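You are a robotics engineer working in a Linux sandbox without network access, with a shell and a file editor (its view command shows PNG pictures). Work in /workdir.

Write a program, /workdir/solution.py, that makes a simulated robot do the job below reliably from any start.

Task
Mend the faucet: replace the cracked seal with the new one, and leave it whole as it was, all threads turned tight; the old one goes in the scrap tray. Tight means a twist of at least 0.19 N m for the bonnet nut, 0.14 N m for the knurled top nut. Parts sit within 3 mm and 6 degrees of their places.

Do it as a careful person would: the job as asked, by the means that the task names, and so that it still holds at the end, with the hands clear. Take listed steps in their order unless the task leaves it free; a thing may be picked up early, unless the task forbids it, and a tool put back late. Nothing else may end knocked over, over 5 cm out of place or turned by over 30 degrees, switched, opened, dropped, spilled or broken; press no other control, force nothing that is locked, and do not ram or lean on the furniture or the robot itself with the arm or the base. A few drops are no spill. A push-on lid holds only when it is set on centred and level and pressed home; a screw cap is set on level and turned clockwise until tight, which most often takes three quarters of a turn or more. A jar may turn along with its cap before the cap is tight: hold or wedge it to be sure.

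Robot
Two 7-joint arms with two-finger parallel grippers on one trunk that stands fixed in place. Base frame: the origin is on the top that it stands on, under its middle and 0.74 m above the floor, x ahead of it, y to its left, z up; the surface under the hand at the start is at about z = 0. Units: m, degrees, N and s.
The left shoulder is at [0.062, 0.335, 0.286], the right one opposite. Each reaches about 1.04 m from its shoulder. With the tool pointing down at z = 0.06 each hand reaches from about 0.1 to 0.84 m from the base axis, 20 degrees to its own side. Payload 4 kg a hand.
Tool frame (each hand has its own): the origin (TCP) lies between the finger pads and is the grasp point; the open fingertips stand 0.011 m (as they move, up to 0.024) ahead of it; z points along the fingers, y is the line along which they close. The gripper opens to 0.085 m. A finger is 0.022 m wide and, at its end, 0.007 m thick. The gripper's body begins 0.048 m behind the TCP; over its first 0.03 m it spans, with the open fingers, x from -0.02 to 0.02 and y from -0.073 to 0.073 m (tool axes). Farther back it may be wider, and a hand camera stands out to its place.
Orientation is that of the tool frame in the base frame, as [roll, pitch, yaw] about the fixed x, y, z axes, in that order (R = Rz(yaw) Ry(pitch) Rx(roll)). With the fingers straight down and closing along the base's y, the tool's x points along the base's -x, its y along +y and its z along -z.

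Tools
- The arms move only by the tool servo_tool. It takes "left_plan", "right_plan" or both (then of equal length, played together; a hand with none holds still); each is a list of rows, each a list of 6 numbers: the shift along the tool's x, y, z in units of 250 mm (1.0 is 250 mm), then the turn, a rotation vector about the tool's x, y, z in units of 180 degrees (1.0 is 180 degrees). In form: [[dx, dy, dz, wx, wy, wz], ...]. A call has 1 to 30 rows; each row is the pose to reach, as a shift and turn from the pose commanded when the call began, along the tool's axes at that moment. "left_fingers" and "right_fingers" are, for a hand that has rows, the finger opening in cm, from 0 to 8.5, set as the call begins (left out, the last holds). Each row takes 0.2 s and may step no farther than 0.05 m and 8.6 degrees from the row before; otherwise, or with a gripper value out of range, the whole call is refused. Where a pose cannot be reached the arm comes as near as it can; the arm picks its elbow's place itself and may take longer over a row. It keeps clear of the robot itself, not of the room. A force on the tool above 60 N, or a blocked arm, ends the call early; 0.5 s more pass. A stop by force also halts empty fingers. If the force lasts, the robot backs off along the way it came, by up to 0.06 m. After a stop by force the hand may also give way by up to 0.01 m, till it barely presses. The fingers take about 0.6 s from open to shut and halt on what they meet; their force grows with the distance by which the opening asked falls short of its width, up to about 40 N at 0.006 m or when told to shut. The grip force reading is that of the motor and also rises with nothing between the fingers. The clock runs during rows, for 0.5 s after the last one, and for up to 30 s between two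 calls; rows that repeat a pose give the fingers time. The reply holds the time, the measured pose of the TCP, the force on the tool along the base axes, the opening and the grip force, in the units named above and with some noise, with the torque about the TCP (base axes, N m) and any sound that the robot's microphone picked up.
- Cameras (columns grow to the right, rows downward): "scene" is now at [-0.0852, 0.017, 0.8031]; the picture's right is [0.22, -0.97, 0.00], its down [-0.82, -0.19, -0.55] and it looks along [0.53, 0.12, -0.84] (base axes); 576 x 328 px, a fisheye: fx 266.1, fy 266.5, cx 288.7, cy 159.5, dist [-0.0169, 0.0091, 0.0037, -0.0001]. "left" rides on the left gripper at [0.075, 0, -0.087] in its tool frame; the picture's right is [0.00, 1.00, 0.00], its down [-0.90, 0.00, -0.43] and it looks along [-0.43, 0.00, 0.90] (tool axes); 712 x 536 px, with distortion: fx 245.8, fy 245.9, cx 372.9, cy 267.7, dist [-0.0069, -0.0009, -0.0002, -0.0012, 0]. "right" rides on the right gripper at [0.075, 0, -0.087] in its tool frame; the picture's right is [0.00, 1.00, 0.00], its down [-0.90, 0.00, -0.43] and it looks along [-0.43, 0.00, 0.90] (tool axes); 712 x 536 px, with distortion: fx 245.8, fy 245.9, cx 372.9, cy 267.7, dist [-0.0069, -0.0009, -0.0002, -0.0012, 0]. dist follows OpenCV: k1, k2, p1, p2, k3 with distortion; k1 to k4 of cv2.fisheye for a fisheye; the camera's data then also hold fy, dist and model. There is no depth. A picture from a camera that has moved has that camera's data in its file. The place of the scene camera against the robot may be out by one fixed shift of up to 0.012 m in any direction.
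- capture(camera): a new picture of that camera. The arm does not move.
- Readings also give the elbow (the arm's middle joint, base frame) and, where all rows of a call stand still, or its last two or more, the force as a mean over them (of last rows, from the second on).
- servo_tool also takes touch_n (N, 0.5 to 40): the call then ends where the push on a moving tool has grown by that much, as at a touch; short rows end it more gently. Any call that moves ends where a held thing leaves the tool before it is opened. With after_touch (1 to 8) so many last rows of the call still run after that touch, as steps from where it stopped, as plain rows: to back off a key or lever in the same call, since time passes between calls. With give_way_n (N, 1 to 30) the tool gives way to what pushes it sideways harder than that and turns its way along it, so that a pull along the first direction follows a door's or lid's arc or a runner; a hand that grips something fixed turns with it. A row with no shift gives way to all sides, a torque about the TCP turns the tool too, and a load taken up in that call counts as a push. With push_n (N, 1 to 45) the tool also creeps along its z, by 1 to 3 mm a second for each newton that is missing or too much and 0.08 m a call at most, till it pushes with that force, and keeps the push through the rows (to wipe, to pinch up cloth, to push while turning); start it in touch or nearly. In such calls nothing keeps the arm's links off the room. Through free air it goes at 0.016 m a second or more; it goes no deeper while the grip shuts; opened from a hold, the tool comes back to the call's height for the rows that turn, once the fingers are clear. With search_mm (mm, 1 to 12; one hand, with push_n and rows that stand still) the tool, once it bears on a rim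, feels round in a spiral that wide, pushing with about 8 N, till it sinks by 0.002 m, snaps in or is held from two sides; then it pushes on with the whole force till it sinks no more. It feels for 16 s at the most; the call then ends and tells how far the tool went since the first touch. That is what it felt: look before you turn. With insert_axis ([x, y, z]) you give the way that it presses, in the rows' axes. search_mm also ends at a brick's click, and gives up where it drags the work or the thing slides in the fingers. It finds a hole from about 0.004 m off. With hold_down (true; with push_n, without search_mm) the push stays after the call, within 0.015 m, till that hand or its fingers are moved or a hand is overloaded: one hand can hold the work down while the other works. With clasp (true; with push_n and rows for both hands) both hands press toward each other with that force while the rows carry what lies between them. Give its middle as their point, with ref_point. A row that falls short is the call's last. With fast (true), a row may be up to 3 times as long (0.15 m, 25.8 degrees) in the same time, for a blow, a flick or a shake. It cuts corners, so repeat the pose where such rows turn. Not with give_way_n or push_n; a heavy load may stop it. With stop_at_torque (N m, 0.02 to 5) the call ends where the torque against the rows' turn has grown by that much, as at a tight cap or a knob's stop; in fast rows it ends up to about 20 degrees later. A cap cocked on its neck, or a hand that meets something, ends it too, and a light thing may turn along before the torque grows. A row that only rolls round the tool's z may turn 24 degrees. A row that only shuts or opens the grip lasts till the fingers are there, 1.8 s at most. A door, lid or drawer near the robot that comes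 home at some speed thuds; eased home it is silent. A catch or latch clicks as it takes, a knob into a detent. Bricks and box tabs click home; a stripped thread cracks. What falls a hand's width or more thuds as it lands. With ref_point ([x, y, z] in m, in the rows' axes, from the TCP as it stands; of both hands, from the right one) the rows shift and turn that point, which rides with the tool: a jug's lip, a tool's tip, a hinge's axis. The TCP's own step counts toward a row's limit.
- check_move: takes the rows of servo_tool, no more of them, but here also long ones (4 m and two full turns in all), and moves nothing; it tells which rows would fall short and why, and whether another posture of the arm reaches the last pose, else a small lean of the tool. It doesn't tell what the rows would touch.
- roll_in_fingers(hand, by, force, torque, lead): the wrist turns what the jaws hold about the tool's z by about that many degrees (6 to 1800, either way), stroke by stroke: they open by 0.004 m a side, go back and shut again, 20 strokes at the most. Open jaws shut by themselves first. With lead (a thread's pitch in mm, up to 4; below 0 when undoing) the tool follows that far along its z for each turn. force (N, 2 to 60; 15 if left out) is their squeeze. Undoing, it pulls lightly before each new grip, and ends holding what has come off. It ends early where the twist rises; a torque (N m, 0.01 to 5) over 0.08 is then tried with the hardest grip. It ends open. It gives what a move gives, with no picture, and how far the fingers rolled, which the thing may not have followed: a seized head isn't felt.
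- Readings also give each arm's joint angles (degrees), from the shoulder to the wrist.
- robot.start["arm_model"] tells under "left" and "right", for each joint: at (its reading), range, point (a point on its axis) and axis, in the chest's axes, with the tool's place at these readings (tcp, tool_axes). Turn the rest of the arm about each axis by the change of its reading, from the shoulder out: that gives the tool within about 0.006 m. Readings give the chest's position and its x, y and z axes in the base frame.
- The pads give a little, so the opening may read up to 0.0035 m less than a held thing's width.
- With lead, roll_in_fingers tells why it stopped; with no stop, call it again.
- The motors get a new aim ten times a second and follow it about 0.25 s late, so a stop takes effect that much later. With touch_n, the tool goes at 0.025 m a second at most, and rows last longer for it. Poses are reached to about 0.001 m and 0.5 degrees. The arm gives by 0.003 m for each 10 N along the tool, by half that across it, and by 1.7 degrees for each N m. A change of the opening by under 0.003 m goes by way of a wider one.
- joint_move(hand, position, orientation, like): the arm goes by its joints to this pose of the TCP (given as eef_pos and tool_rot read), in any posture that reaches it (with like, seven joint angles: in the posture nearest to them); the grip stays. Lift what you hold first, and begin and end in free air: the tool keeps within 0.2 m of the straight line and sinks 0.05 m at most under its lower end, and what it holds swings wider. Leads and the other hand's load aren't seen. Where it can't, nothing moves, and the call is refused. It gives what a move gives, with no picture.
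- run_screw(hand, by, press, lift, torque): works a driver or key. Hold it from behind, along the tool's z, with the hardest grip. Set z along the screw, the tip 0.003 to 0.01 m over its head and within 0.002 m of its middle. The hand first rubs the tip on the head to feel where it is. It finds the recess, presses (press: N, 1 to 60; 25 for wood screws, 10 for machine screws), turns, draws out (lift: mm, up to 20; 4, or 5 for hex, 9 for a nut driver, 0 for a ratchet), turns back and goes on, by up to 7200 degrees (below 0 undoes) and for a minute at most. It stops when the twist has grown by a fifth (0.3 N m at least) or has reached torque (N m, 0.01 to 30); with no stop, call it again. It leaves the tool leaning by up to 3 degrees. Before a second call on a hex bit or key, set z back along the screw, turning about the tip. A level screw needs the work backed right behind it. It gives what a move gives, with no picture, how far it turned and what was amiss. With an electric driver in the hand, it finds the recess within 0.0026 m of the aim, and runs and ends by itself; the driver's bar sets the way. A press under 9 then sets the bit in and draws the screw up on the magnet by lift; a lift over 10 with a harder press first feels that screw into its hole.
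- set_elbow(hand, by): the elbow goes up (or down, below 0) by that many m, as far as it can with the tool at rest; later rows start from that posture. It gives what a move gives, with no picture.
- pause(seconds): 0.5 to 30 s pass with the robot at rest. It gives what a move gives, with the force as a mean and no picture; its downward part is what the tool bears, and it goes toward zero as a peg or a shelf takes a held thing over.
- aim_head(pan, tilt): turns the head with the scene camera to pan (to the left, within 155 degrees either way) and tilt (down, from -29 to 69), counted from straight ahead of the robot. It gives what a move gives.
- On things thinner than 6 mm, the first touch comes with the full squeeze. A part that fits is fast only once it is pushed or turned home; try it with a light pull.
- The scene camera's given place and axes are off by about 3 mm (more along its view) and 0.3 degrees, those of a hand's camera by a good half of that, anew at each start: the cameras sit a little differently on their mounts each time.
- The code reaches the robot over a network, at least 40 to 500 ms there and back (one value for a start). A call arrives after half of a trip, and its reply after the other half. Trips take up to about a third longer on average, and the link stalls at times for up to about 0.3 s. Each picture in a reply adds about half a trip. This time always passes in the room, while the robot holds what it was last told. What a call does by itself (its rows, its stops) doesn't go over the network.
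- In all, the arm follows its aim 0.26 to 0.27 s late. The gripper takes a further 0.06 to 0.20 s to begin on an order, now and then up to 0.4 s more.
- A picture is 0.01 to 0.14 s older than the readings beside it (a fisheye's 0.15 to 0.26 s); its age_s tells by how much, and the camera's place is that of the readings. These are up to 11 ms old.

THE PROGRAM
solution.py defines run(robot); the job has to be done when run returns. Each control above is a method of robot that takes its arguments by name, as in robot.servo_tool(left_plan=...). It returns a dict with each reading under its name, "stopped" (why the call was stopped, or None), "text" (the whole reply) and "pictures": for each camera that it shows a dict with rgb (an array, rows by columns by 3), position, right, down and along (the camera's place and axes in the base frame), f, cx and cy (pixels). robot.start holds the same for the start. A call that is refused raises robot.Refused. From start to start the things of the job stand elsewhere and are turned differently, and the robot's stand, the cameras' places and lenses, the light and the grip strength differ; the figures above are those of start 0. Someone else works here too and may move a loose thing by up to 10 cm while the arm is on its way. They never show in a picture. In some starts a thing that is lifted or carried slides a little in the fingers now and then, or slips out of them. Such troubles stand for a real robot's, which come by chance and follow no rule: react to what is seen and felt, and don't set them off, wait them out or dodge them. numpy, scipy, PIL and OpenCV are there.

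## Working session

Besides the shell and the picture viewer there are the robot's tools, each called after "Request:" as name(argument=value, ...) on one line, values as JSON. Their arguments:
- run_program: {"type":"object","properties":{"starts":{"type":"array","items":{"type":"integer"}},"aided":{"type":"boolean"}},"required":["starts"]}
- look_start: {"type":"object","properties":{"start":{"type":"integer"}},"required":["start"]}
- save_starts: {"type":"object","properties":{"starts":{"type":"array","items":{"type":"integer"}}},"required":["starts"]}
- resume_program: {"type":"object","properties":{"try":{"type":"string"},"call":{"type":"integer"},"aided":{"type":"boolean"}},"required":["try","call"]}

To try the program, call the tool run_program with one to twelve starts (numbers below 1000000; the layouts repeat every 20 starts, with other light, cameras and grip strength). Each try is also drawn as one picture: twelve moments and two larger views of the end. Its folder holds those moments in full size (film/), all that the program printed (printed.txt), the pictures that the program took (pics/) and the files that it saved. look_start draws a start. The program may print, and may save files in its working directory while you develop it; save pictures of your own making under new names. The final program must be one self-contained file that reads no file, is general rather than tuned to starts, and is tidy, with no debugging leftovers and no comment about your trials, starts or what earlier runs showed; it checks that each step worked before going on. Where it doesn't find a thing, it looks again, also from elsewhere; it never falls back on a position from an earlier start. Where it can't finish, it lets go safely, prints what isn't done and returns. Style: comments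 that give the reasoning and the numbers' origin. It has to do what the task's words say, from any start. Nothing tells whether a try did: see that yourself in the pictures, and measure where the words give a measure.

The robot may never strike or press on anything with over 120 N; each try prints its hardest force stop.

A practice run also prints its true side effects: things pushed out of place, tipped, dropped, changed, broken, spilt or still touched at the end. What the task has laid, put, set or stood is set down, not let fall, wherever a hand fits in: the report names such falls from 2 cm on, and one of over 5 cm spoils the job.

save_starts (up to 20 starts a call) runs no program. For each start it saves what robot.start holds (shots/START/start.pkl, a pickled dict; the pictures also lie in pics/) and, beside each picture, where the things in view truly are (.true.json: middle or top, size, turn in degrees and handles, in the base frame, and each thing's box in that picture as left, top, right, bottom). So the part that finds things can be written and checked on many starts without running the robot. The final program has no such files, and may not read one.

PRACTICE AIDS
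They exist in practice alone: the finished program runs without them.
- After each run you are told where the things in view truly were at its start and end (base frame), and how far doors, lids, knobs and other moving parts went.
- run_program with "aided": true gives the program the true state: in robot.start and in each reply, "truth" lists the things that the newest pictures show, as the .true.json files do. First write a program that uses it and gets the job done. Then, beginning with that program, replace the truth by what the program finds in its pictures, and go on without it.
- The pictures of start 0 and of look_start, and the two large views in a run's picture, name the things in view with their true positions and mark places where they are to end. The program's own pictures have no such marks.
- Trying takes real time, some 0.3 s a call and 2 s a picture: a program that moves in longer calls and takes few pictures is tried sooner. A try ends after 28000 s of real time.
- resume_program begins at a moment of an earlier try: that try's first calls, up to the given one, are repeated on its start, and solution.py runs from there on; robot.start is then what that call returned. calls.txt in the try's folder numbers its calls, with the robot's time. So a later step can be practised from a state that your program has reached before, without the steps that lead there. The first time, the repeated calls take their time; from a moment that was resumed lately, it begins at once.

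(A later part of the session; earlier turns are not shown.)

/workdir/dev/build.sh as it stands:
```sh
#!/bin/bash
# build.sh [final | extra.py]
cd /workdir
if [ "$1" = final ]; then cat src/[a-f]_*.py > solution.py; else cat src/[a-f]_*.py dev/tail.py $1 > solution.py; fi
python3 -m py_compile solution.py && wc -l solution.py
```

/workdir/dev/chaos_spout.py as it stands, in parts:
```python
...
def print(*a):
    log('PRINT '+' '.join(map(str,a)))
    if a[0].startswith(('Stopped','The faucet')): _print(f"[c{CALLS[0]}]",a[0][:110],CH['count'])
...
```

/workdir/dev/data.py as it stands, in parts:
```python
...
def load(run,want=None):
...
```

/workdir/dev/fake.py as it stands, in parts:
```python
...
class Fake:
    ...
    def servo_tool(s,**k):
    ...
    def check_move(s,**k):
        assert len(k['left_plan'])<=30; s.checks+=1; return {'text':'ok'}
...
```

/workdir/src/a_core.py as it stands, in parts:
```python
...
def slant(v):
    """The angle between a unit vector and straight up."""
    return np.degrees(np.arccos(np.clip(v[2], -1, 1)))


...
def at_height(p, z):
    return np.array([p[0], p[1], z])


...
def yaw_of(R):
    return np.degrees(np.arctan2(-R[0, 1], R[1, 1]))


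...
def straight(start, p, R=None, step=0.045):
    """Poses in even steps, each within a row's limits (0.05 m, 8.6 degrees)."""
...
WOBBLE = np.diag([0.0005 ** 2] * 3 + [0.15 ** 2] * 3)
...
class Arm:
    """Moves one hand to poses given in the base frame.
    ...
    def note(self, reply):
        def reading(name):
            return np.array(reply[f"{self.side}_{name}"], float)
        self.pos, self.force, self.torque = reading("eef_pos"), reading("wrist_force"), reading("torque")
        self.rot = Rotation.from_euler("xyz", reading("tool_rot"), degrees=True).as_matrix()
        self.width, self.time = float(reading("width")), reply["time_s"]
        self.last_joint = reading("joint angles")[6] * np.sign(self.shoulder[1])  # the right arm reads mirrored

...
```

Request:
run_program(starts=[100,101,102,103,104,105,106,107,108,109,110,111], aided=false)

```text
start 100: the program ran to its end; ended at 1224 s after 482 calls; force stops 0; side effects: none; picture: runs/027_start100/film.png
truly, at the start (base frame, m): new seal middle [0.381, 0.265, 0.005], turned 137.0 degrees; swivel spout middle [0.431, 0.06, 0.055], turned -180.0 degrees; glide ring middle [0.499, 0.06, 0.059], turned -180.0 degrees; dome trim middle [0.5, 0.06, 0.094], turned 180.0 degrees; faucet lever middle [0.5, 0.03, 0.111], turned 180.0 degrees; bonnet nut middle [0.5, 0.06, 0.079], turned -180.0 degrees; knurled top nut middle [0.5, 0.06, 0.129], turned -180.0 degrees; cracked seal middle [0.5, 0.06, 0.014], turned 180.0 degrees; scrap tray top [0.77, 0.06, 0.004], turned -180.0 degrees; faucet leaflet middle [0.591, -0.295, 0.133], turned -161.0 degrees
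truly, at the end (base frame, m): new seal middle [0.5, 0.06, 0.014], turned 134.0 degrees; swivel spout middle [0.432, 0.059, 0.055], turned -180.0 degrees; glide ring middle [0.5, 0.06, 0.059], turned 89.0 degrees; dome trim middle [0.5, 0.061, 0.094], turned -180.0 degrees; faucet lever middle [0.498, 0.03, 0.111], turned 177.0 degrees; bonnet nut middle [0.5, 0.06, 0.079], turned 57.0 degrees; knurled top nut middle [0.5, 0.06, 0.129], turned 11.0 degrees; cracked seal middle [0.771, 0.062, 0.009], turned -171.0 degrees; scrap tray top [0.77, 0.06, 0.004], turned 180.0 degrees; scrap tray middle [0.77, 0.06, 0.013], turned 180.0 degrees; faucet leaflet middle [0.591, -0.295, 0.133], turned -161.0 degrees
take off the spout: it has slipped out of the fingers
put on the lever: it has slipped out of the fingers
The faucet has its new seal and is whole again; the cracked seal lies in the tray.

start 101: the program ran to its end; ended at 1100 s after 421 calls; force stops 0; side effects: none; picture: runs/027_start101/film.png
truly, at the start (base frame, m): new seal middle [0.395, -0.03, 0.005], turned 64.0 degrees; swivel spout middle [0.531, 0.11, 0.055], turned -180.0 degrees; glide ring middle [0.599, 0.11, 0.059], turned -180.0 degrees; dome trim middle [0.6, 0.11, 0.094], turned -180.0 degrees; faucet lever middle [0.6, 0.08, 0.111], turned -180.0 degrees; bonnet nut middle [0.6, 0.11, 0.079], turned -180.0 degrees; knurled top nut middle [0.6, 0.11, 0.129], turned -180.0 degrees; cracked seal middle [0.6, 0.11, 0.014], turned -180.0 degrees; scrap tray top [0.87, 0.11, 0.004], turned -180.0 degrees; faucet leaflet middle [0.684, -0.199, 0.133], turned 168.0 degrees
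truly, at the end (base frame, m): new seal middle [0.599, 0.11, 0.014], turned 106.0 degrees; swivel spout middle [0.532, 0.111, 0.055], turned 179.0 degrees; glide ring middle [0.6, 0.11, 0.059], turned 117.0 degrees; dome trim middle [0.599, 0.11, 0.094], turned -171.0 degrees; faucet lever middle [0.598, 0.08, 0.111], turned 176.0 degrees; bonnet nut middle [0.6, 0.11, 0.079], turned 77.0 degrees; knurled top nut middle [0.6, 0.11, 0.129], turned 9.0 degrees; cracked seal middle [0.873, 0.108, 0.009], turned -135.0 degrees; scrap tray top [0.871, 0.11, 0.004], turned -180.0 degrees; scrap tray middle [0.871, 0.11, 0.013], turned -180.0 degrees
The faucet has its new seal and is whole again; the cracked seal lies in the tray.

start 102: the program ran to its end; ended at 949 s after 421 calls; force stops 0; side effects: none; picture: runs/027_start102/film.png
truly, at the start (base frame, m): new seal middle [0.335, 0.164, 0.005], turned -7.0 degrees; swivel spout middle [0.16, 0.119, 0.055], turned 90.0 degrees; glide ring middle [0.16, 0.051, 0.059], turned 90.0 degrees; dome trim middle [0.16, 0.05, 0.094], turned 90.0 degrees; faucet lever middle [0.13, 0.05, 0.111], turned 90.0 degrees; bonnet nut middle [0.16, 0.05, 0.079], turned 90.0 degrees; knurled top nut middle [0.16, 0.05, 0.129], turned 90.0 degrees; cracked seal middle [0.16, 0.05, 0.014], turned 90.0 degrees; scrap tray top [0.16, -0.22, 0.004], turned 90.0 degrees; scrap tray middle [0.16, -0.22, 0.013], turned 90.0 degrees
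truly, at the end (base frame, m): new seal middle [0.16, 0.05, 0.014], turned -10.0 degrees; swivel spout middle [0.16, 0.118, 0.055], turned 90.0 degrees; glide ring middle [0.16, 0.05, 0.059], turned 0.0 degrees; dome trim middle [0.16, 0.05, 0.094], turned 90.0 degrees; faucet lever middle [0.13, 0.052, 0.111], turned 87.0 degrees; bonnet nut middle [0.16, 0.05, 0.079], turned -41.0 degrees; knurled top nut middle [0.16, 0.05, 0.129], turned -38.0 degrees; cracked seal middle [0.157, -0.222, 0.009], turned 105.0 degrees; scrap tray top [0.16, -0.22, 0.004], turned 90.0 degrees; scrap tray middle [0.16, -0.22, 0.013], turned 90.0 degrees
The faucet has its new seal and is whole again; the cracked seal lies in the tray.

start 103: the program ran to its end; ended at 1311 s after 564 calls; force stops 0; side effects: none; picture: runs/027_start103/film.png
truly, at the start (base frame, m): new seal middle [0.624, -0.03, 0.005], turned 77.0 degrees; swivel spout middle [0.581, 0.06, 0.055], turned -180.0 degrees; glide ring middle [0.649, 0.06, 0.059], turned -180.0 degrees; dome trim middle [0.65, 0.06, 0.094], turned 180.0 degrees; faucet lever middle [0.65, 0.03, 0.111], turned 180.0 degrees; bonnet nut middle [0.65, 0.06, 0.079], turned -180.0 degrees; knurled top nut middle [0.65, 0.06, 0.129], turned -180.0 degrees; cracked seal middle [0.65, 0.06, 0.014], turned 180.0 degrees; scrap tray top [0.92, 0.06, 0.004], turned -180.0 degrees; faucet leaflet middle [0.598, -0.21, 0.133], turned -177.0 degrees
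truly, at the end (base frame, m): new seal middle [0.65, 0.06, 0.014], turned 0.0 degrees; swivel spout middle [0.582, 0.059, 0.055], turned -180.0 degrees; glide ring middle [0.65, 0.06, 0.059], turned 159.0 degrees; dome trim middle [0.65, 0.06, 0.094], turned -180.0 degrees; faucet lever middle [0.65, 0.03, 0.111], turned -180.0 degrees; bonnet nut middle [0.65, 0.06, 0.079], turned 50.0 degrees; knurled top nut middle [0.65, 0.06, 0.129], turned 8.0 degrees; cracked seal middle [0.904, 0.059, 0.009], turned -77.0 degrees; scrap tray top [0.921, 0.06, 0.004], turned 180.0 degrees; scrap tray middle [0.921, 0.06, 0.013], turned 180.0 degrees; faucet leaflet middle [0.598, -0.21, 0.133], turned -177.0 degrees
put the cracked seal in the tray: the tray is not where it was
put the cracked seal in the tray: the pose is out of reach
put the cracked seal in the tray: the tray is not where it was
put the cracked seal in the tray: the tray is not where it was
put the cracked seal in the tray: the tray is not where it was
The faucet has its new seal and is whole again; the cracked seal lies in the tray.

start 104: the program ran to its end; ended at 909 s after 409 calls; force stops 0; side effects: none; picture: runs/027_start104/film.png
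truly, at the start (base frame, m): new seal middle [0.455, 0.11, 0.005], turned -116.0 degrees; swivel spout middle [0.531, 0.11, 0.055], turned -180.0 degrees; glide ring middle [0.599, 0.11, 0.059], turned -180.0 degrees; dome trim middle [0.6, 0.11, 0.094], turned 180.0 degrees; faucet lever middle [0.6, 0.08, 0.111], turned 180.0 degrees; bonnet nut middle [0.6, 0.11, 0.079], turned -180.0 degrees; knurled top nut middle [0.6, 0.11, 0.129], turned -180.0 degrees; cracked seal middle [0.6, 0.11, 0.014], turned 180.0 degrees; scrap tray top [0.87, 0.11, 0.004], turned -180.0 degrees; faucet leaflet middle [0.65, -0.144, 0.133], turned 162.0 degrees
truly, at the end (base frame, m): new seal middle [0.6, 0.11, 0.014], turned -74.0 degrees; swivel spout middle [0.532, 0.112, 0.055], turned 178.0 degrees; glide ring middle [0.6, 0.11, 0.059], turned 107.0 degrees; dome trim middle [0.601, 0.11, 0.094], turned -180.0 degrees; faucet lever middle [0.598, 0.08, 0.111], turned 176.0 degrees; bonnet nut middle [0.6, 0.11, 0.079], turned 51.0 degrees; knurled top nut middle [0.6, 0.11, 0.129], turned 4.0 degrees; cracked seal middle [0.872, 0.108, 0.009], turned -136.0 degrees; scrap tray top [0.87, 0.11, 0.004], turned 180.0 degrees; scrap tray middle [0.87, 0.11, 0.013], turned 180.0 degrees; faucet leaflet middle [0.65, -0.144, 0.133], turned 162.0 degrees
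The faucet has its new seal and is whole again; the cracked seal lies in the tray.

start 105: the program ran to its end; ended at 885 s after 408 calls; force stops 0; side effects: none; picture: runs/027_start105/film.png
truly, at the start (base frame, m): new seal middle [0.32, 0.242, 0.005], turned 45.0 degrees; swivel spout middle [0.481, 0.11, 0.055], turned -180.0 degrees; glide ring middle [0.549, 0.11, 0.059], turned -180.0 degrees; dome trim middle [0.55, 0.11, 0.094], turned 180.0 degrees; faucet lever middle [0.55, 0.08, 0.111], turned 180.0 degrees; bonnet nut middle [0.55, 0.11, 0.079], turned -180.0 degrees; knurled top nut middle [0.55, 0.11, 0.129], turned -180.0 degrees; cracked seal middle [0.55, 0.11, 0.014], turned 180.0 degrees; scrap tray top [0.82, 0.11, 0.004], turned -180.0 degrees; faucet leaflet middle [0.651, -0.163, 0.133], turned -168.0 degrees
truly, at the end (base frame, m): new seal middle [0.549, 0.11, 0.014], turned 43.0 degrees; swivel spout middle [0.482, 0.108, 0.055], turned -179.0 degrees; glide ring middle [0.55, 0.11, 0.059], turned 110.0 degrees; dome trim middle [0.55, 0.11, 0.094], turned 180.0 degrees; faucet lever middle [0.55, 0.08, 0.111], turned -180.0 degrees; bonnet nut middle [0.55, 0.11, 0.079], turned 49.0 degrees; knurled top nut middle [0.55, 0.11, 0.129], turned 9.0 degrees; cracked seal middle [0.822, 0.108, 0.009], turned -151.0 degrees; scrap tray top [0.82, 0.11, 0.004], turned -180.0 degrees; scrap tray middle [0.82, 0.11, 0.013], turned -180.0 degrees; faucet leaflet middle [0.651, -0.163, 0.133], turned -168.0 degrees
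The faucet has its new seal and is whole again; the cracked seal lies in the tray.

start 106: the program ran to its end; ended at 1104 s after 474 calls; force stops 0; side effects: none; picture: runs/027_start106/film.png
truly, at the start (base frame, m): new seal middle [0.411, 0.207, 0.005], turned 175.0 degrees; swivel spout middle [0.531, 0.11, 0.055], turned -180.0 degrees; glide ring middle [0.599, 0.11, 0.059], turned -180.0 degrees; dome trim middle [0.6, 0.11, 0.094], turned 180.0 degrees; faucet lever middle [0.6, 0.08, 0.111], turned 180.0 degrees; bonnet nut middle [0.6, 0.11, 0.079], turned -180.0 degrees; knurled top nut middle [0.6, 0.11, 0.129], turned -180.0 degrees; cracked seal middle [0.6, 0.11, 0.014], turned 180.0 degrees; scrap tray top [0.87, 0.11, 0.004], turned -180.0 degrees
truly, at the end (base frame, m): new seal middle [0.6, 0.11, 0.014], turned 173.0 degrees; swivel spout middle [0.532, 0.109, 0.055], turned -180.0 degrees; glide ring middle [0.6, 0.11, 0.059], turned 150.0 degrees; dome trim middle [0.6, 0.11, 0.094], turned 180.0 degrees; faucet lever middle [0.6, 0.08, 0.111], turned 179.0 degrees; bonnet nut middle [0.6, 0.11, 0.079], turned 55.0 degrees; knurled top nut middle [0.6, 0.11, 0.129], turned 9.0 degrees; cracked seal middle [0.871, 0.11, 0.009], turned -89.0 degrees; scrap tray top [0.871, 0.11, 0.004], turned -180.0 degrees; scrap tray middle [0.871, 0.11, 0.013], turned -180.0 degrees
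put the cracked seal in the tray: it is caught
put the cracked seal in the tray: it has slipped out of the fingers
put the cracked seal in the tray: stopped in row 1 (left hand): the held thing left the tool; the commanded pose is now the measured one
The faucet has its new seal and is whole again; the cracked seal lies in the tray.

start 107: the program ran to its end; ended at 1039 s after 456 calls; force stops 0; side effects: none; picture: runs/027_start107/film.png
truly, at the start (base frame, m): new seal middle [0.353, -0.009, 0.005], turned 116.0 degrees; swivel spout middle [0.531, 0.06, 0.055], turned -180.0 degrees; glide ring middle [0.599, 0.06, 0.059], turned -180.0 degrees; dome trim middle [0.6, 0.06, 0.094], turned -180.0 degrees; faucet lever middle [0.6, 0.03, 0.111], turned -180.0 degrees; bonnet nut middle [0.6, 0.06, 0.079], turned -180.0 degrees; knurled top nut middle [0.6, 0.06, 0.129], turned -180.0 degrees; cracked seal middle [0.6, 0.06, 0.014], turned -180.0 degrees; scrap tray top [0.87, 0.06, 0.004], turned -180.0 degrees
truly, at the end (base frame, m): new seal middle [0.6, 0.06, 0.014], turned 52.0 degrees; swivel spout middle [0.532, 0.06, 0.055], turned 180.0 degrees; glide ring middle [0.6, 0.06, 0.059], turned 177.0 degrees; dome trim middle [0.599, 0.06, 0.094], turned -179.0 degrees; faucet lever middle [0.6, 0.03, 0.111], turned 180.0 degrees; bonnet nut middle [0.6, 0.06, 0.079], turned 65.0 degrees; knurled top nut middle [0.6, 0.06, 0.129], turned 3.0 degrees; cracked seal middle [0.872, 0.06, 0.009], turned -135.0 degrees; scrap tray top [0.87, 0.06, 0.004], turned -180.0 degrees; scrap tray middle [0.87, 0.06, 0.013], turned -180.0 degrees
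put on the spout: it does not slide down to its seat
The faucet has its new seal and is whole again; the cracked seal lies in the tray.

start 108: the program ran to its end; ended at 571 s after 274 calls; force stops 0; side effects: none; picture: runs/027_start108/film.png
truly, at the start (base frame, m): new seal middle [0.51, -0.039, 0.005], turned 64.0 degrees; swivel spout middle [0.481, 0.06, 0.055], turned -180.0 degrees; glide ring middle [0.549, 0.06, 0.059], turned -180.0 degrees; dome trim middle [0.55, 0.06, 0.094], turned -180.0 degrees; faucet lever middle [0.55, 0.03, 0.111], turned -180.0 degrees; bonnet nut middle [0.55, 0.06, 0.079], turned -180.0 degrees; knurled top nut middle [0.55, 0.06, 0.129], turned -180.0 degrees; cracked seal middle [0.55, 0.06, 0.014], turned -180.0 degrees; scrap tray top [0.82, 0.06, 0.004], turned -180.0 degrees; faucet leaflet middle [0.546, -0.291, 0.133], turned 163.0 degrees
truly, at the end (base frame, m): new seal middle [0.55, 0.06, 0.014], turned -25.0 degrees; swivel spout middle [0.481, 0.057, 0.054], turned -178.0 degrees; glide ring middle [0.416, -0.014, 0.006], turned 114.0 degrees; dome trim middle [0.459, 0.224, 0.009], turned -180.0 degrees; faucet lever middle [0.384, 0.147, 0.008], turned 30.0 degrees; bonnet nut middle [0.34, 0.029, 0.014], turned 17.0 degrees; knurled top nut middle [0.459, 0.151, 0.009], turned 14.0 degrees; cracked seal middle [0.823, 0.061, 0.009], turned -150.0 degrees; scrap tray top [0.82, 0.06, 0.004], turned -180.0 degrees; faucet leaflet middle [0.546, -0.291, 0.133], turned 163.0 degrees; scrap tray middle [0.82, 0.06, 0.013], turned -180.0 degrees
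take off the spout: the pose is out of reach
put on the glide ring: the pose is out of reach
put on the glide ring: it is caught
put on the glide ring: it is caught
put on the glide ring: it is caught
put on the glide ring: it is caught
put on the glide ring: it is caught
put on the glide ring: it is caught
put on the glide ring: it is caught
put on the glide ring: it is caught
put on the glide ring: it is caught
put on the glide ring: it is caught
put on the glide ring: it is caught
Stopped, as it went wrong 12 times. Not done: put on the glide ring; put on the bonnet nut; put on the dome; put on the lever; put on the top nut; take the hand away.

start 109: the program ran to its end; ended at 896 s after 409 calls; force stops 0; side effects: none; picture: runs/027_start109/film.png
truly, at the start (base frame, m): new seal middle [0.287, 0.17, 0.005], turned -154.0 degrees; swivel spout middle [0.381, 0.06, 0.055], turned -180.0 degrees; glide ring middle [0.449, 0.06, 0.059], turned -180.0 degrees; dome trim middle [0.45, 0.06, 0.094], turned 180.0 degrees; faucet lever middle [0.45, 0.03, 0.111], turned 180.0 degrees; bonnet nut middle [0.45, 0.06, 0.079], turned -180.0 degrees; knurled top nut middle [0.45, 0.06, 0.129], turned -180.0 degrees; cracked seal middle [0.45, 0.06, 0.014], turned 180.0 degrees; scrap tray top [0.72, 0.06, 0.004], turned -180.0 degrees; faucet leaflet middle [0.557, -0.343, 0.133], turned 176.0 degrees
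truly, at the end (base frame, m): new seal middle [0.45, 0.06, 0.014], turned -141.0 degrees; swivel spout middle [0.382, 0.058, 0.055], turned -179.0 degrees; glide ring middle [0.451, 0.06, 0.059], turned -151.0 degrees; dome trim middle [0.451, 0.06, 0.094], turned 179.0 degrees; faucet lever middle [0.449, 0.03, 0.111], turned 178.0 degrees; bonnet nut middle [0.45, 0.06, 0.079], turned 63.0 degrees; knurled top nut middle [0.45, 0.06, 0.129], turned 79.0 degrees; cracked seal middle [0.721, 0.058, 0.009], turned -180.0 degrees; scrap tray top [0.72, 0.06, 0.004], turned 180.0 degrees; scrap tray middle [0.72, 0.06, 0.013], turned 180.0 degrees; faucet leaflet middle [0.557, -0.343, 0.133], turned 176.0 degrees
The faucet has its new seal and is whole again; the cracked seal lies in the tray.

start 110: the program ran to its end; ended at 1192 s after 486 calls; force stops 0; side effects: none; picture: runs/027_start110/film.png
truly, at the start (base frame, m): new seal middle [0.354, 0.123, 0.005], turned 105.0 degrees; swivel spout middle [0.431, 0.06, 0.055], turned -180.0 degrees; glide ring middle [0.499, 0.06, 0.059], turned -180.0 degrees; dome trim middle [0.5, 0.06, 0.094], turned 180.0 degrees; faucet lever middle [0.5, 0.03, 0.111], turned 180.0 degrees; bonnet nut middle [0.5, 0.06, 0.079], turned -180.0 degrees; knurled top nut middle [0.5, 0.06, 0.129], turned -180.0 degrees; cracked seal middle [0.5, 0.06, 0.014], turned 180.0 degrees; scrap tray top [0.77, 0.06, 0.004], turned -180.0 degrees; faucet leaflet middle [0.578, -0.213, 0.133], turned 171.0 degrees
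truly, at the end (base frame, m): new seal middle [0.5, 0.06, 0.014], turned 177.0 degrees; swivel spout middle [0.432, 0.059, 0.055], turned -180.0 degrees; glide ring middle [0.5, 0.06, 0.059], turned 147.0 degrees; dome trim middle [0.499, 0.06, 0.094], turned -180.0 degrees; faucet lever middle [0.498, 0.03, 0.111], turned 176.0 degrees; bonnet nut middle [0.5, 0.06, 0.079], turned 71.0 degrees; knurled top nut middle [0.5, 0.06, 0.129], turned -2.0 degrees; cracked seal middle [0.771, 0.056, 0.009], turned -164.0 degrees; scrap tray top [0.77, 0.059, 0.004], turned -180.0 degrees; scrap tray middle [0.77, 0.059, 0.013], turned -180.0 degrees; faucet leaflet middle [0.578, -0.213, 0.133], turned 171.0 degrees
put on the bonnet nut: its hole does not find the way
The faucet has its new seal and is whole again; the cracked seal lies in the tray.

start 111: the program ran to its end; ended at 865 s after 408 calls; force stops 0; side effects: none; picture: runs/027_start111/film.png
truly, at the start (base frame, m): new seal middle [0.292, 0.019, 0.005], turned -138.0 degrees; swivel spout middle [0.381, 0.06, 0.055], turned -180.0 degrees; glide ring middle [0.449, 0.06, 0.059], turned -180.0 degrees; dome trim middle [0.45, 0.06, 0.094], turned 180.0 degrees; faucet lever middle [0.45, 0.03, 0.111], turned 180.0 degrees; bonnet nut middle [0.45, 0.06, 0.079], turned -180.0 degrees; knurled top nut middle [0.45, 0.06, 0.129], turned -180.0 degrees; cracked seal middle [0.45, 0.06, 0.014], turned 180.0 degrees; scrap tray top [0.72, 0.06, 0.004], turned -180.0 degrees; faucet leaflet middle [0.554, -0.311, 0.133], turned 180.0 degrees
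truly, at the end (base frame, m): new seal middle [0.45, 0.06, 0.014], turned -21.0 degrees; swivel spout middle [0.382, 0.06, 0.055], turned 180.0 degrees; glide ring middle [0.45, 0.06, 0.059], turned 119.0 degrees; dome trim middle [0.45, 0.06, 0.094], turned 167.0 degrees; faucet lever middle [0.449, 0.03, 0.111], turned 178.0 degrees; bonnet nut middle [0.45, 0.06, 0.079], turned 47.0 degrees; knurled top nut middle [0.45, 0.06, 0.129], turned 42.0 degrees; cracked seal middle [0.721, 0.059, 0.009], turned -180.0 degrees; scrap tray top [0.72, 0.06, 0.004], turned 180.0 degrees; scrap tray middle [0.72, 0.06, 0.013], turned 180.0 degrees; faucet leaflet middle [0.554, -0.311, 0.133], turned 180.0 degrees
The faucet has its new seal and is whole again; the cracked seal lies in the tray.
```

```bash
cd /workdir; ls runs/027_start108; sed -n '150,166p;246,274p' runs/027_start108/calls.txt | cut -c1-260
```

```text
calls.txt
film
film.png
pics
printed.txt
solution.py
150 373.0 s check_move
151 373.1 s check_move
152 373.2 s check_move
153 373.4 s check_move
154 374.7 s servo_tool
155 375.7 s servo_tool
156 376.7 s servo_tool
157 377.6 s servo_tool
158 378.4 s servo_tool
159 380.9 s joint_move
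160 381.1 s check_move
161 381.2 s check_move
162 381.3 s check_move
163 381.4 s check_move
164 384.1 s servo_tool
165 385.7 s servo_tool
166 387.8 s servo_tool
246 525.9 s servo_tool
247 526.1 s check_move
248 526.4 s check_move
249 527.8 s servo_tool
250 532.6 s servo_tool
251 534.8 s servo_tool
252 534.9 s capture
253 536.5 s servo_tool
254 538.7 s servo_tool
255 540.6 s servo_tool
256 542.9 s servo_tool
257 543.0 s check_move
258 544.3 s servo_tool
259 545.2 s servo_tool
260 546.0 s servo_tool
261 546.8 s servo_tool
262 547.7 s servo_tool
263 548.5 s servo_tool
264 549.3 s servo_tool
265 550.2 s servo_tool
266 551.1 s servo_tool
267 551.9 s servo_tool
268 552.8 s servo_tool
269 553.6 s servo_tool
270 554.4 s servo_tool
271 562.9 s servo_tool
272 563.9 s servo_tool
273 565.0 s servo_tool
274 571.3 s servo_tool
```

View /workdir/runs/027_start108/film.png

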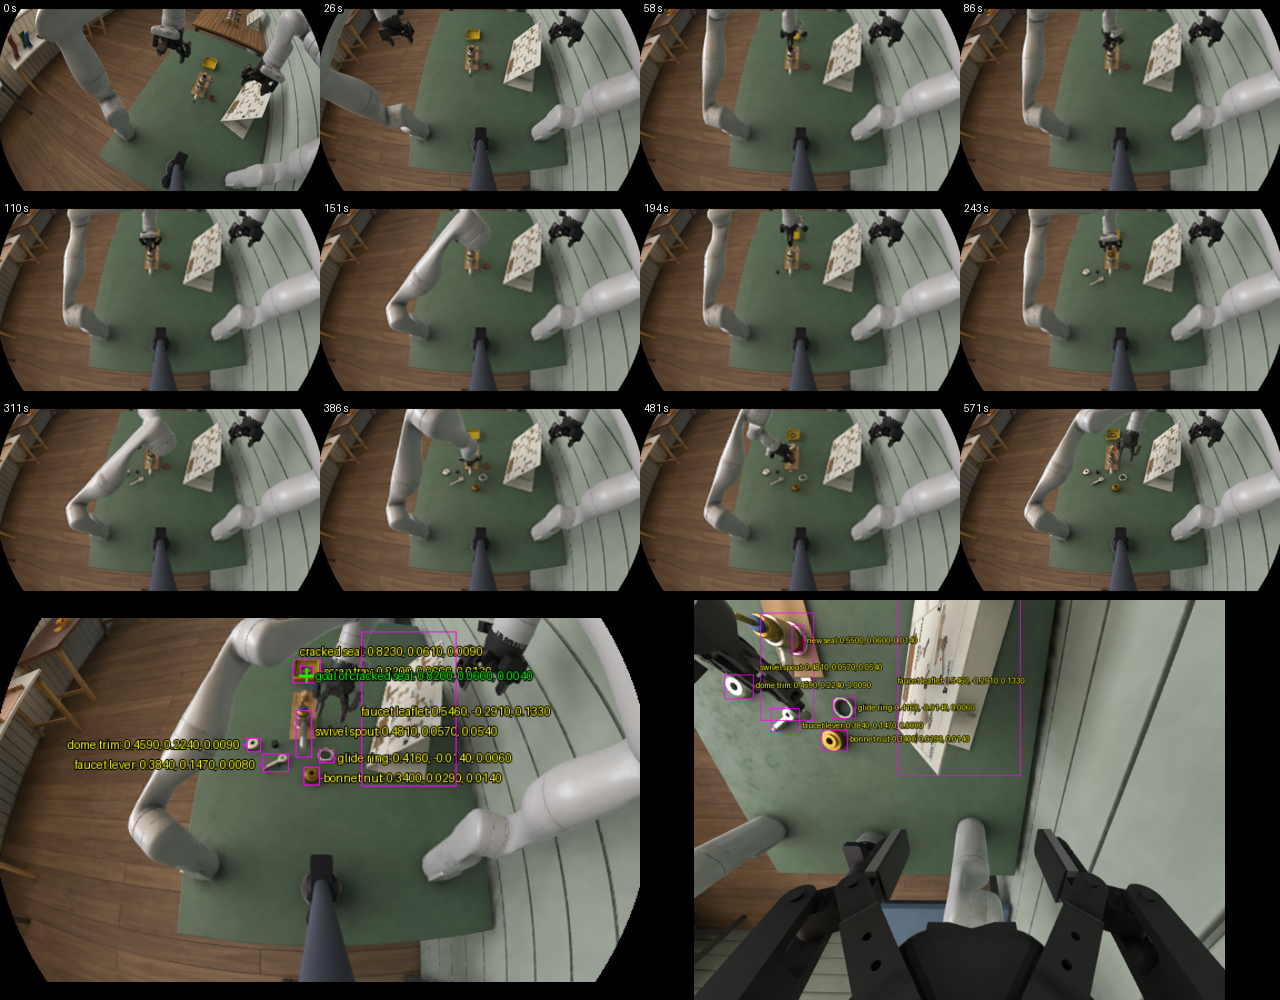

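```bash
cd /workdir; cmp solution.py old/final_027.py && echo same; cat src/a_core.py > solution.py; cat >> solution.py <<'E'

def show(tag, r):
    keep = [l for l in r["text"].split("\n") if not l.startswith(("right", "chest", "head", "left_torque", "left_grasp", "time"))]
    print(tag, " | ".join(keep)[:900])

def run(robot):
    r = robot.pause(seconds=0.5)
    show("now", r)
    class R: pass
    arm = Arm.__new__(Arm); arm.robot, arm.side, arm.shoulder, arm.hold = robot, "left", np.array([0.062, 0.335, 0.286]), None
    arm.note(r); arm.aim, arm.doubt = (arm.pos, arm.rot), WOBBLE.copy()
    print("yaw", yaw_of(arm.rot), "lean", slant(-arm.rot[:, 2]), "wrist span", np.linalg.norm(arm.pos - 0.31 * arm.rot[:, 2] - arm.shoulder))
    rows = arm.rows(straight(arm.aim, at_height(arm.pos, 0.19))).tolist()
    show("check", robot.check_move(left_plan=rows))
    show("rise", robot.servo_tool(left_plan=rows + rows[-1:]))
E
grep -n "" runs/027_start103/calls.txt | sed -n '175,330p' | awk '{printf "%s:%s:%s ", $1,$2,substr($4,1,5)}' | sed -E 's/[0-9]+:([0-9]+):/\1:/g' | cut -c1-2600; ls runs/027_start103/pics | head -70 | tr '\n' ' '
```

```text
same
175:430.5:servo 176:434.1:servo 177:434.9:check 178:436.1:servo 179:438.1:servo 180:438.2:captu 181:439.9:servo 182:441.5:servo 183:443.2:servo 184:444.4:servo 185:445.4:servo 186:445.6:check 187:447.2:servo 188:451.7:servo 189:454.0:servo 190:454.1:captu 191:455.8:servo 192:457.9:servo 193:459.6:servo 194:461.8:servo 195:462.0:check 196:463.9:servo 197:467.4:servo 198:467.5:captu 199:469.6:check 200:471.8:servo 201:471.9:captu 202:474.1:check 203:476.3:servo 204:476.4:captu 205:480.3:servo 206:481.2:check 207:484.8:servo 208:484.9:captu 209:492.5:servo 210:493.9:servo 211:495.7:servo 212:496.7:servo 213:497.7:servo 214:498.7:servo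 215:500.8:servo 216:503.0:servo 217:506.1:servo 218:511.4:joint 219:515.6:servo 220:515.6:captu 221:519.2:servo 222:519.3:captu 223:522.8:servo 224:522.9:captu 225:533.0:servo 226:533.1:captu 227:536.7:servo 228:536.8:captu 229:540.3:servo 230:540.4:captu 231:556.0:check 232:556.2:check 233:556.6:check 234:557.0:check 235:557.2:check 236:561.1:servo 237:562.8:servo 238:564.7:servo 239:566.5:servo 240:568.7:servo 241:568.9:check 242:570.3:servo 243:577.3:servo 244:577.4:captu 245:581.8:servo 246:582.6:check 247:585.9:servo 248:586.0:captu 249:587.8:servo 250:589.4:servo 251:591.1:servo 252:592.4:servo 253:593.4:servo 254:595.7:servo 255:600.0:servo 256:604.3:joint 257:608.5:servo 258:608.6:captu 259:612.1:servo 260:612.2:captu 261:615.6:servo 262:615.7:captu 263:624.8:servo 264:624.9:captu 265:628.5:servo 266:628.5:captu 267:632.1:servo 268:632.1:captu 269:642.7:check 270:643.0:check 271:643.2:check 272:646.9:servo 273:649.2:servo 274:651.4:servo 275:653.1:servo 276:655.3:servo 277:655.5:check 278:661.0:servo 279:664.5:servo 280:664.6:captu 281:666.1:check 282:666.2:check 283:666.3:check 284:666.4:check 285:668.6:servo 286:669.4:check 287:673.0:servo 288:673.0:captu 289:674.8:servo 290:676.3:servo 291:678.0:servo 292:679.2:servo 293:680.3:servo 294:682.6:servo 295:686.1:servo 296:699.3:joint 297:702.5:servo 298:702.6:captu 299:706.2:servo 300:706.2:captu 301:710.1:servo 302:710.2:captu 303:718.8:servo 304:718.8:captu 305:722.4:servo 306:722.5:captu 307:726.1:servo 308:726.2:captu 309:739.1:check 310:739.4:check 311:739.7:check 312:740.1:check 313:740.4:check 314:744.8:servo 315:746.4:servo 316:748.5:servo 317:750.0:servo 318:752.2:servo 319:752.4:check 320:753.8:servo 321:760.7:servo 322:760.8:captu 323:765.2:servo 324:766.0:check 325:769.1:servo 326:769.2:captu 327:771.0:servo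 328:772.5:servo 329:774.1:servo 330:775.3:servo 
000_left.json 000_left.png 000_right.json 000_right.png 000_scene.json 000_scene.png 016_scene.json 016_scene.png 018_left.json 018_left.png 021_left.json 021_left.png 023_left.json 023_left.png 026_left.json 026_left.png 028_left.json 028_left.png 086_left.json 086_left.png 104_left.json 104_left.png 122_left.json 122_left.png 161_left.json 161_left.png 178_left.json 178_left.png 217_left.json 217_left.png 227_left.json 227_left.png 236_left.json 236_left.png 239_left.json 239_left.png 242_left.json 242_left.png 247_left.json 247_left.png 260_left.json 260_left.png 262_left.json 262_left.png 264_left.json 264_left.png 266_left.json 266_left.png 268_left.json 268_left.png 271_left.json 271_left.png 286_left.json 286_left.png 290_left.json 290_left.png 301_left.json 301_left.png 303_left.json 303_left.png 305_left.json 305_left.png 307_left.json 307_left.png 309_left.json 309_left.png 312_left.json 312_left.png 324_left.json 324_left.png 
```

Request:
resume_program(try="027_start108", call=257)

```text
start 108: the program ran to its end; ended at 548 s after 3 calls; force stops 0; side effects: none; picture: runs/028_start108/film.png
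truly, at the start (base frame, m): new seal middle [0.51, -0.039, 0.005], turned 64.0 degrees; swivel spout middle [0.481, 0.06, 0.055], turned -180.0 degrees; glide ring middle [0.549, 0.06, 0.059], turned -180.0 degrees; dome trim middle [0.55, 0.06, 0.094], turned -180.0 degrees; faucet lever middle [0.55, 0.03, 0.111], turned -180.0 degrees; bonnet nut middle [0.55, 0.06, 0.079], turned -180.0 degrees; knurled top nut middle [0.55, 0.06, 0.129], turned -180.0 degrees; cracked seal middle [0.55, 0.06, 0.014], turned -180.0 degrees; scrap tray top [0.82, 0.06, 0.004], turned -180.0 degrees; faucet leaflet middle [0.546, -0.291, 0.133], turned 163.0 degrees
truly, at the end (base frame, m): new seal middle [0.55, 0.06, 0.014], turned -25.0 degrees; swivel spout middle [0.481, 0.057, 0.054], turned -177.0 degrees; glide ring middle [0.415, -0.015, 0.006], turned 105.0 degrees; dome trim middle [0.459, 0.225, 0.009], turned -180.0 degrees; faucet lever middle [0.385, 0.146, 0.008], turned 30.0 degrees; bonnet nut middle [0.34, 0.029, 0.014], turned 18.0 degrees; knurled top nut middle [0.459, 0.151, 0.009], turned 14.0 degrees; cracked seal middle [0.824, 0.06, 0.009], turned -149.0 degrees; scrap tray top [0.82, 0.06, 0.004], turned -180.0 degrees; faucet leaflet middle [0.546, -0.291, 0.133], turned 163.0 degrees; scrap tray middle [0.82, 0.06, 0.013], turned -180.0 degrees
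now left_eef_pos: [0.4253, -0.0191, 0.1565] | left_tool_rot: [178.9, 36.6, -29.4] | left_wrist_force: [0.4, 0.5, 0.3] | left_mean force: [-0.34, 0.34, 0.19] | left_width: 0.0002 | left_joint angles: [38.8, 63.8, -1.7, 38.6, -6.4, 113.4, -11.7] | left_elbow: [0.3594, 0.0978, 0.4739]
yaw 151.25589930045345 lean 36.61421522037575 wrist span 0.6967598314987135
check every row is in reach
rise left_eef_pos: [0.4262, -0.0197, 0.1908] | left_tool_rot: [178.7, 36.1, -29.5] | left_wrist_force: [-0.3, -0.8, -0.9] | left_width: 0.0002 | left_joint angles: [37.4, 62.4, -7.0, 35.3, -3.1, 117.5, -14.1] | left_elbow: [0.3577, 0.1083, 0.4797] | left joints allow a turn about the tool's z of: [190.0, -160.0]
```

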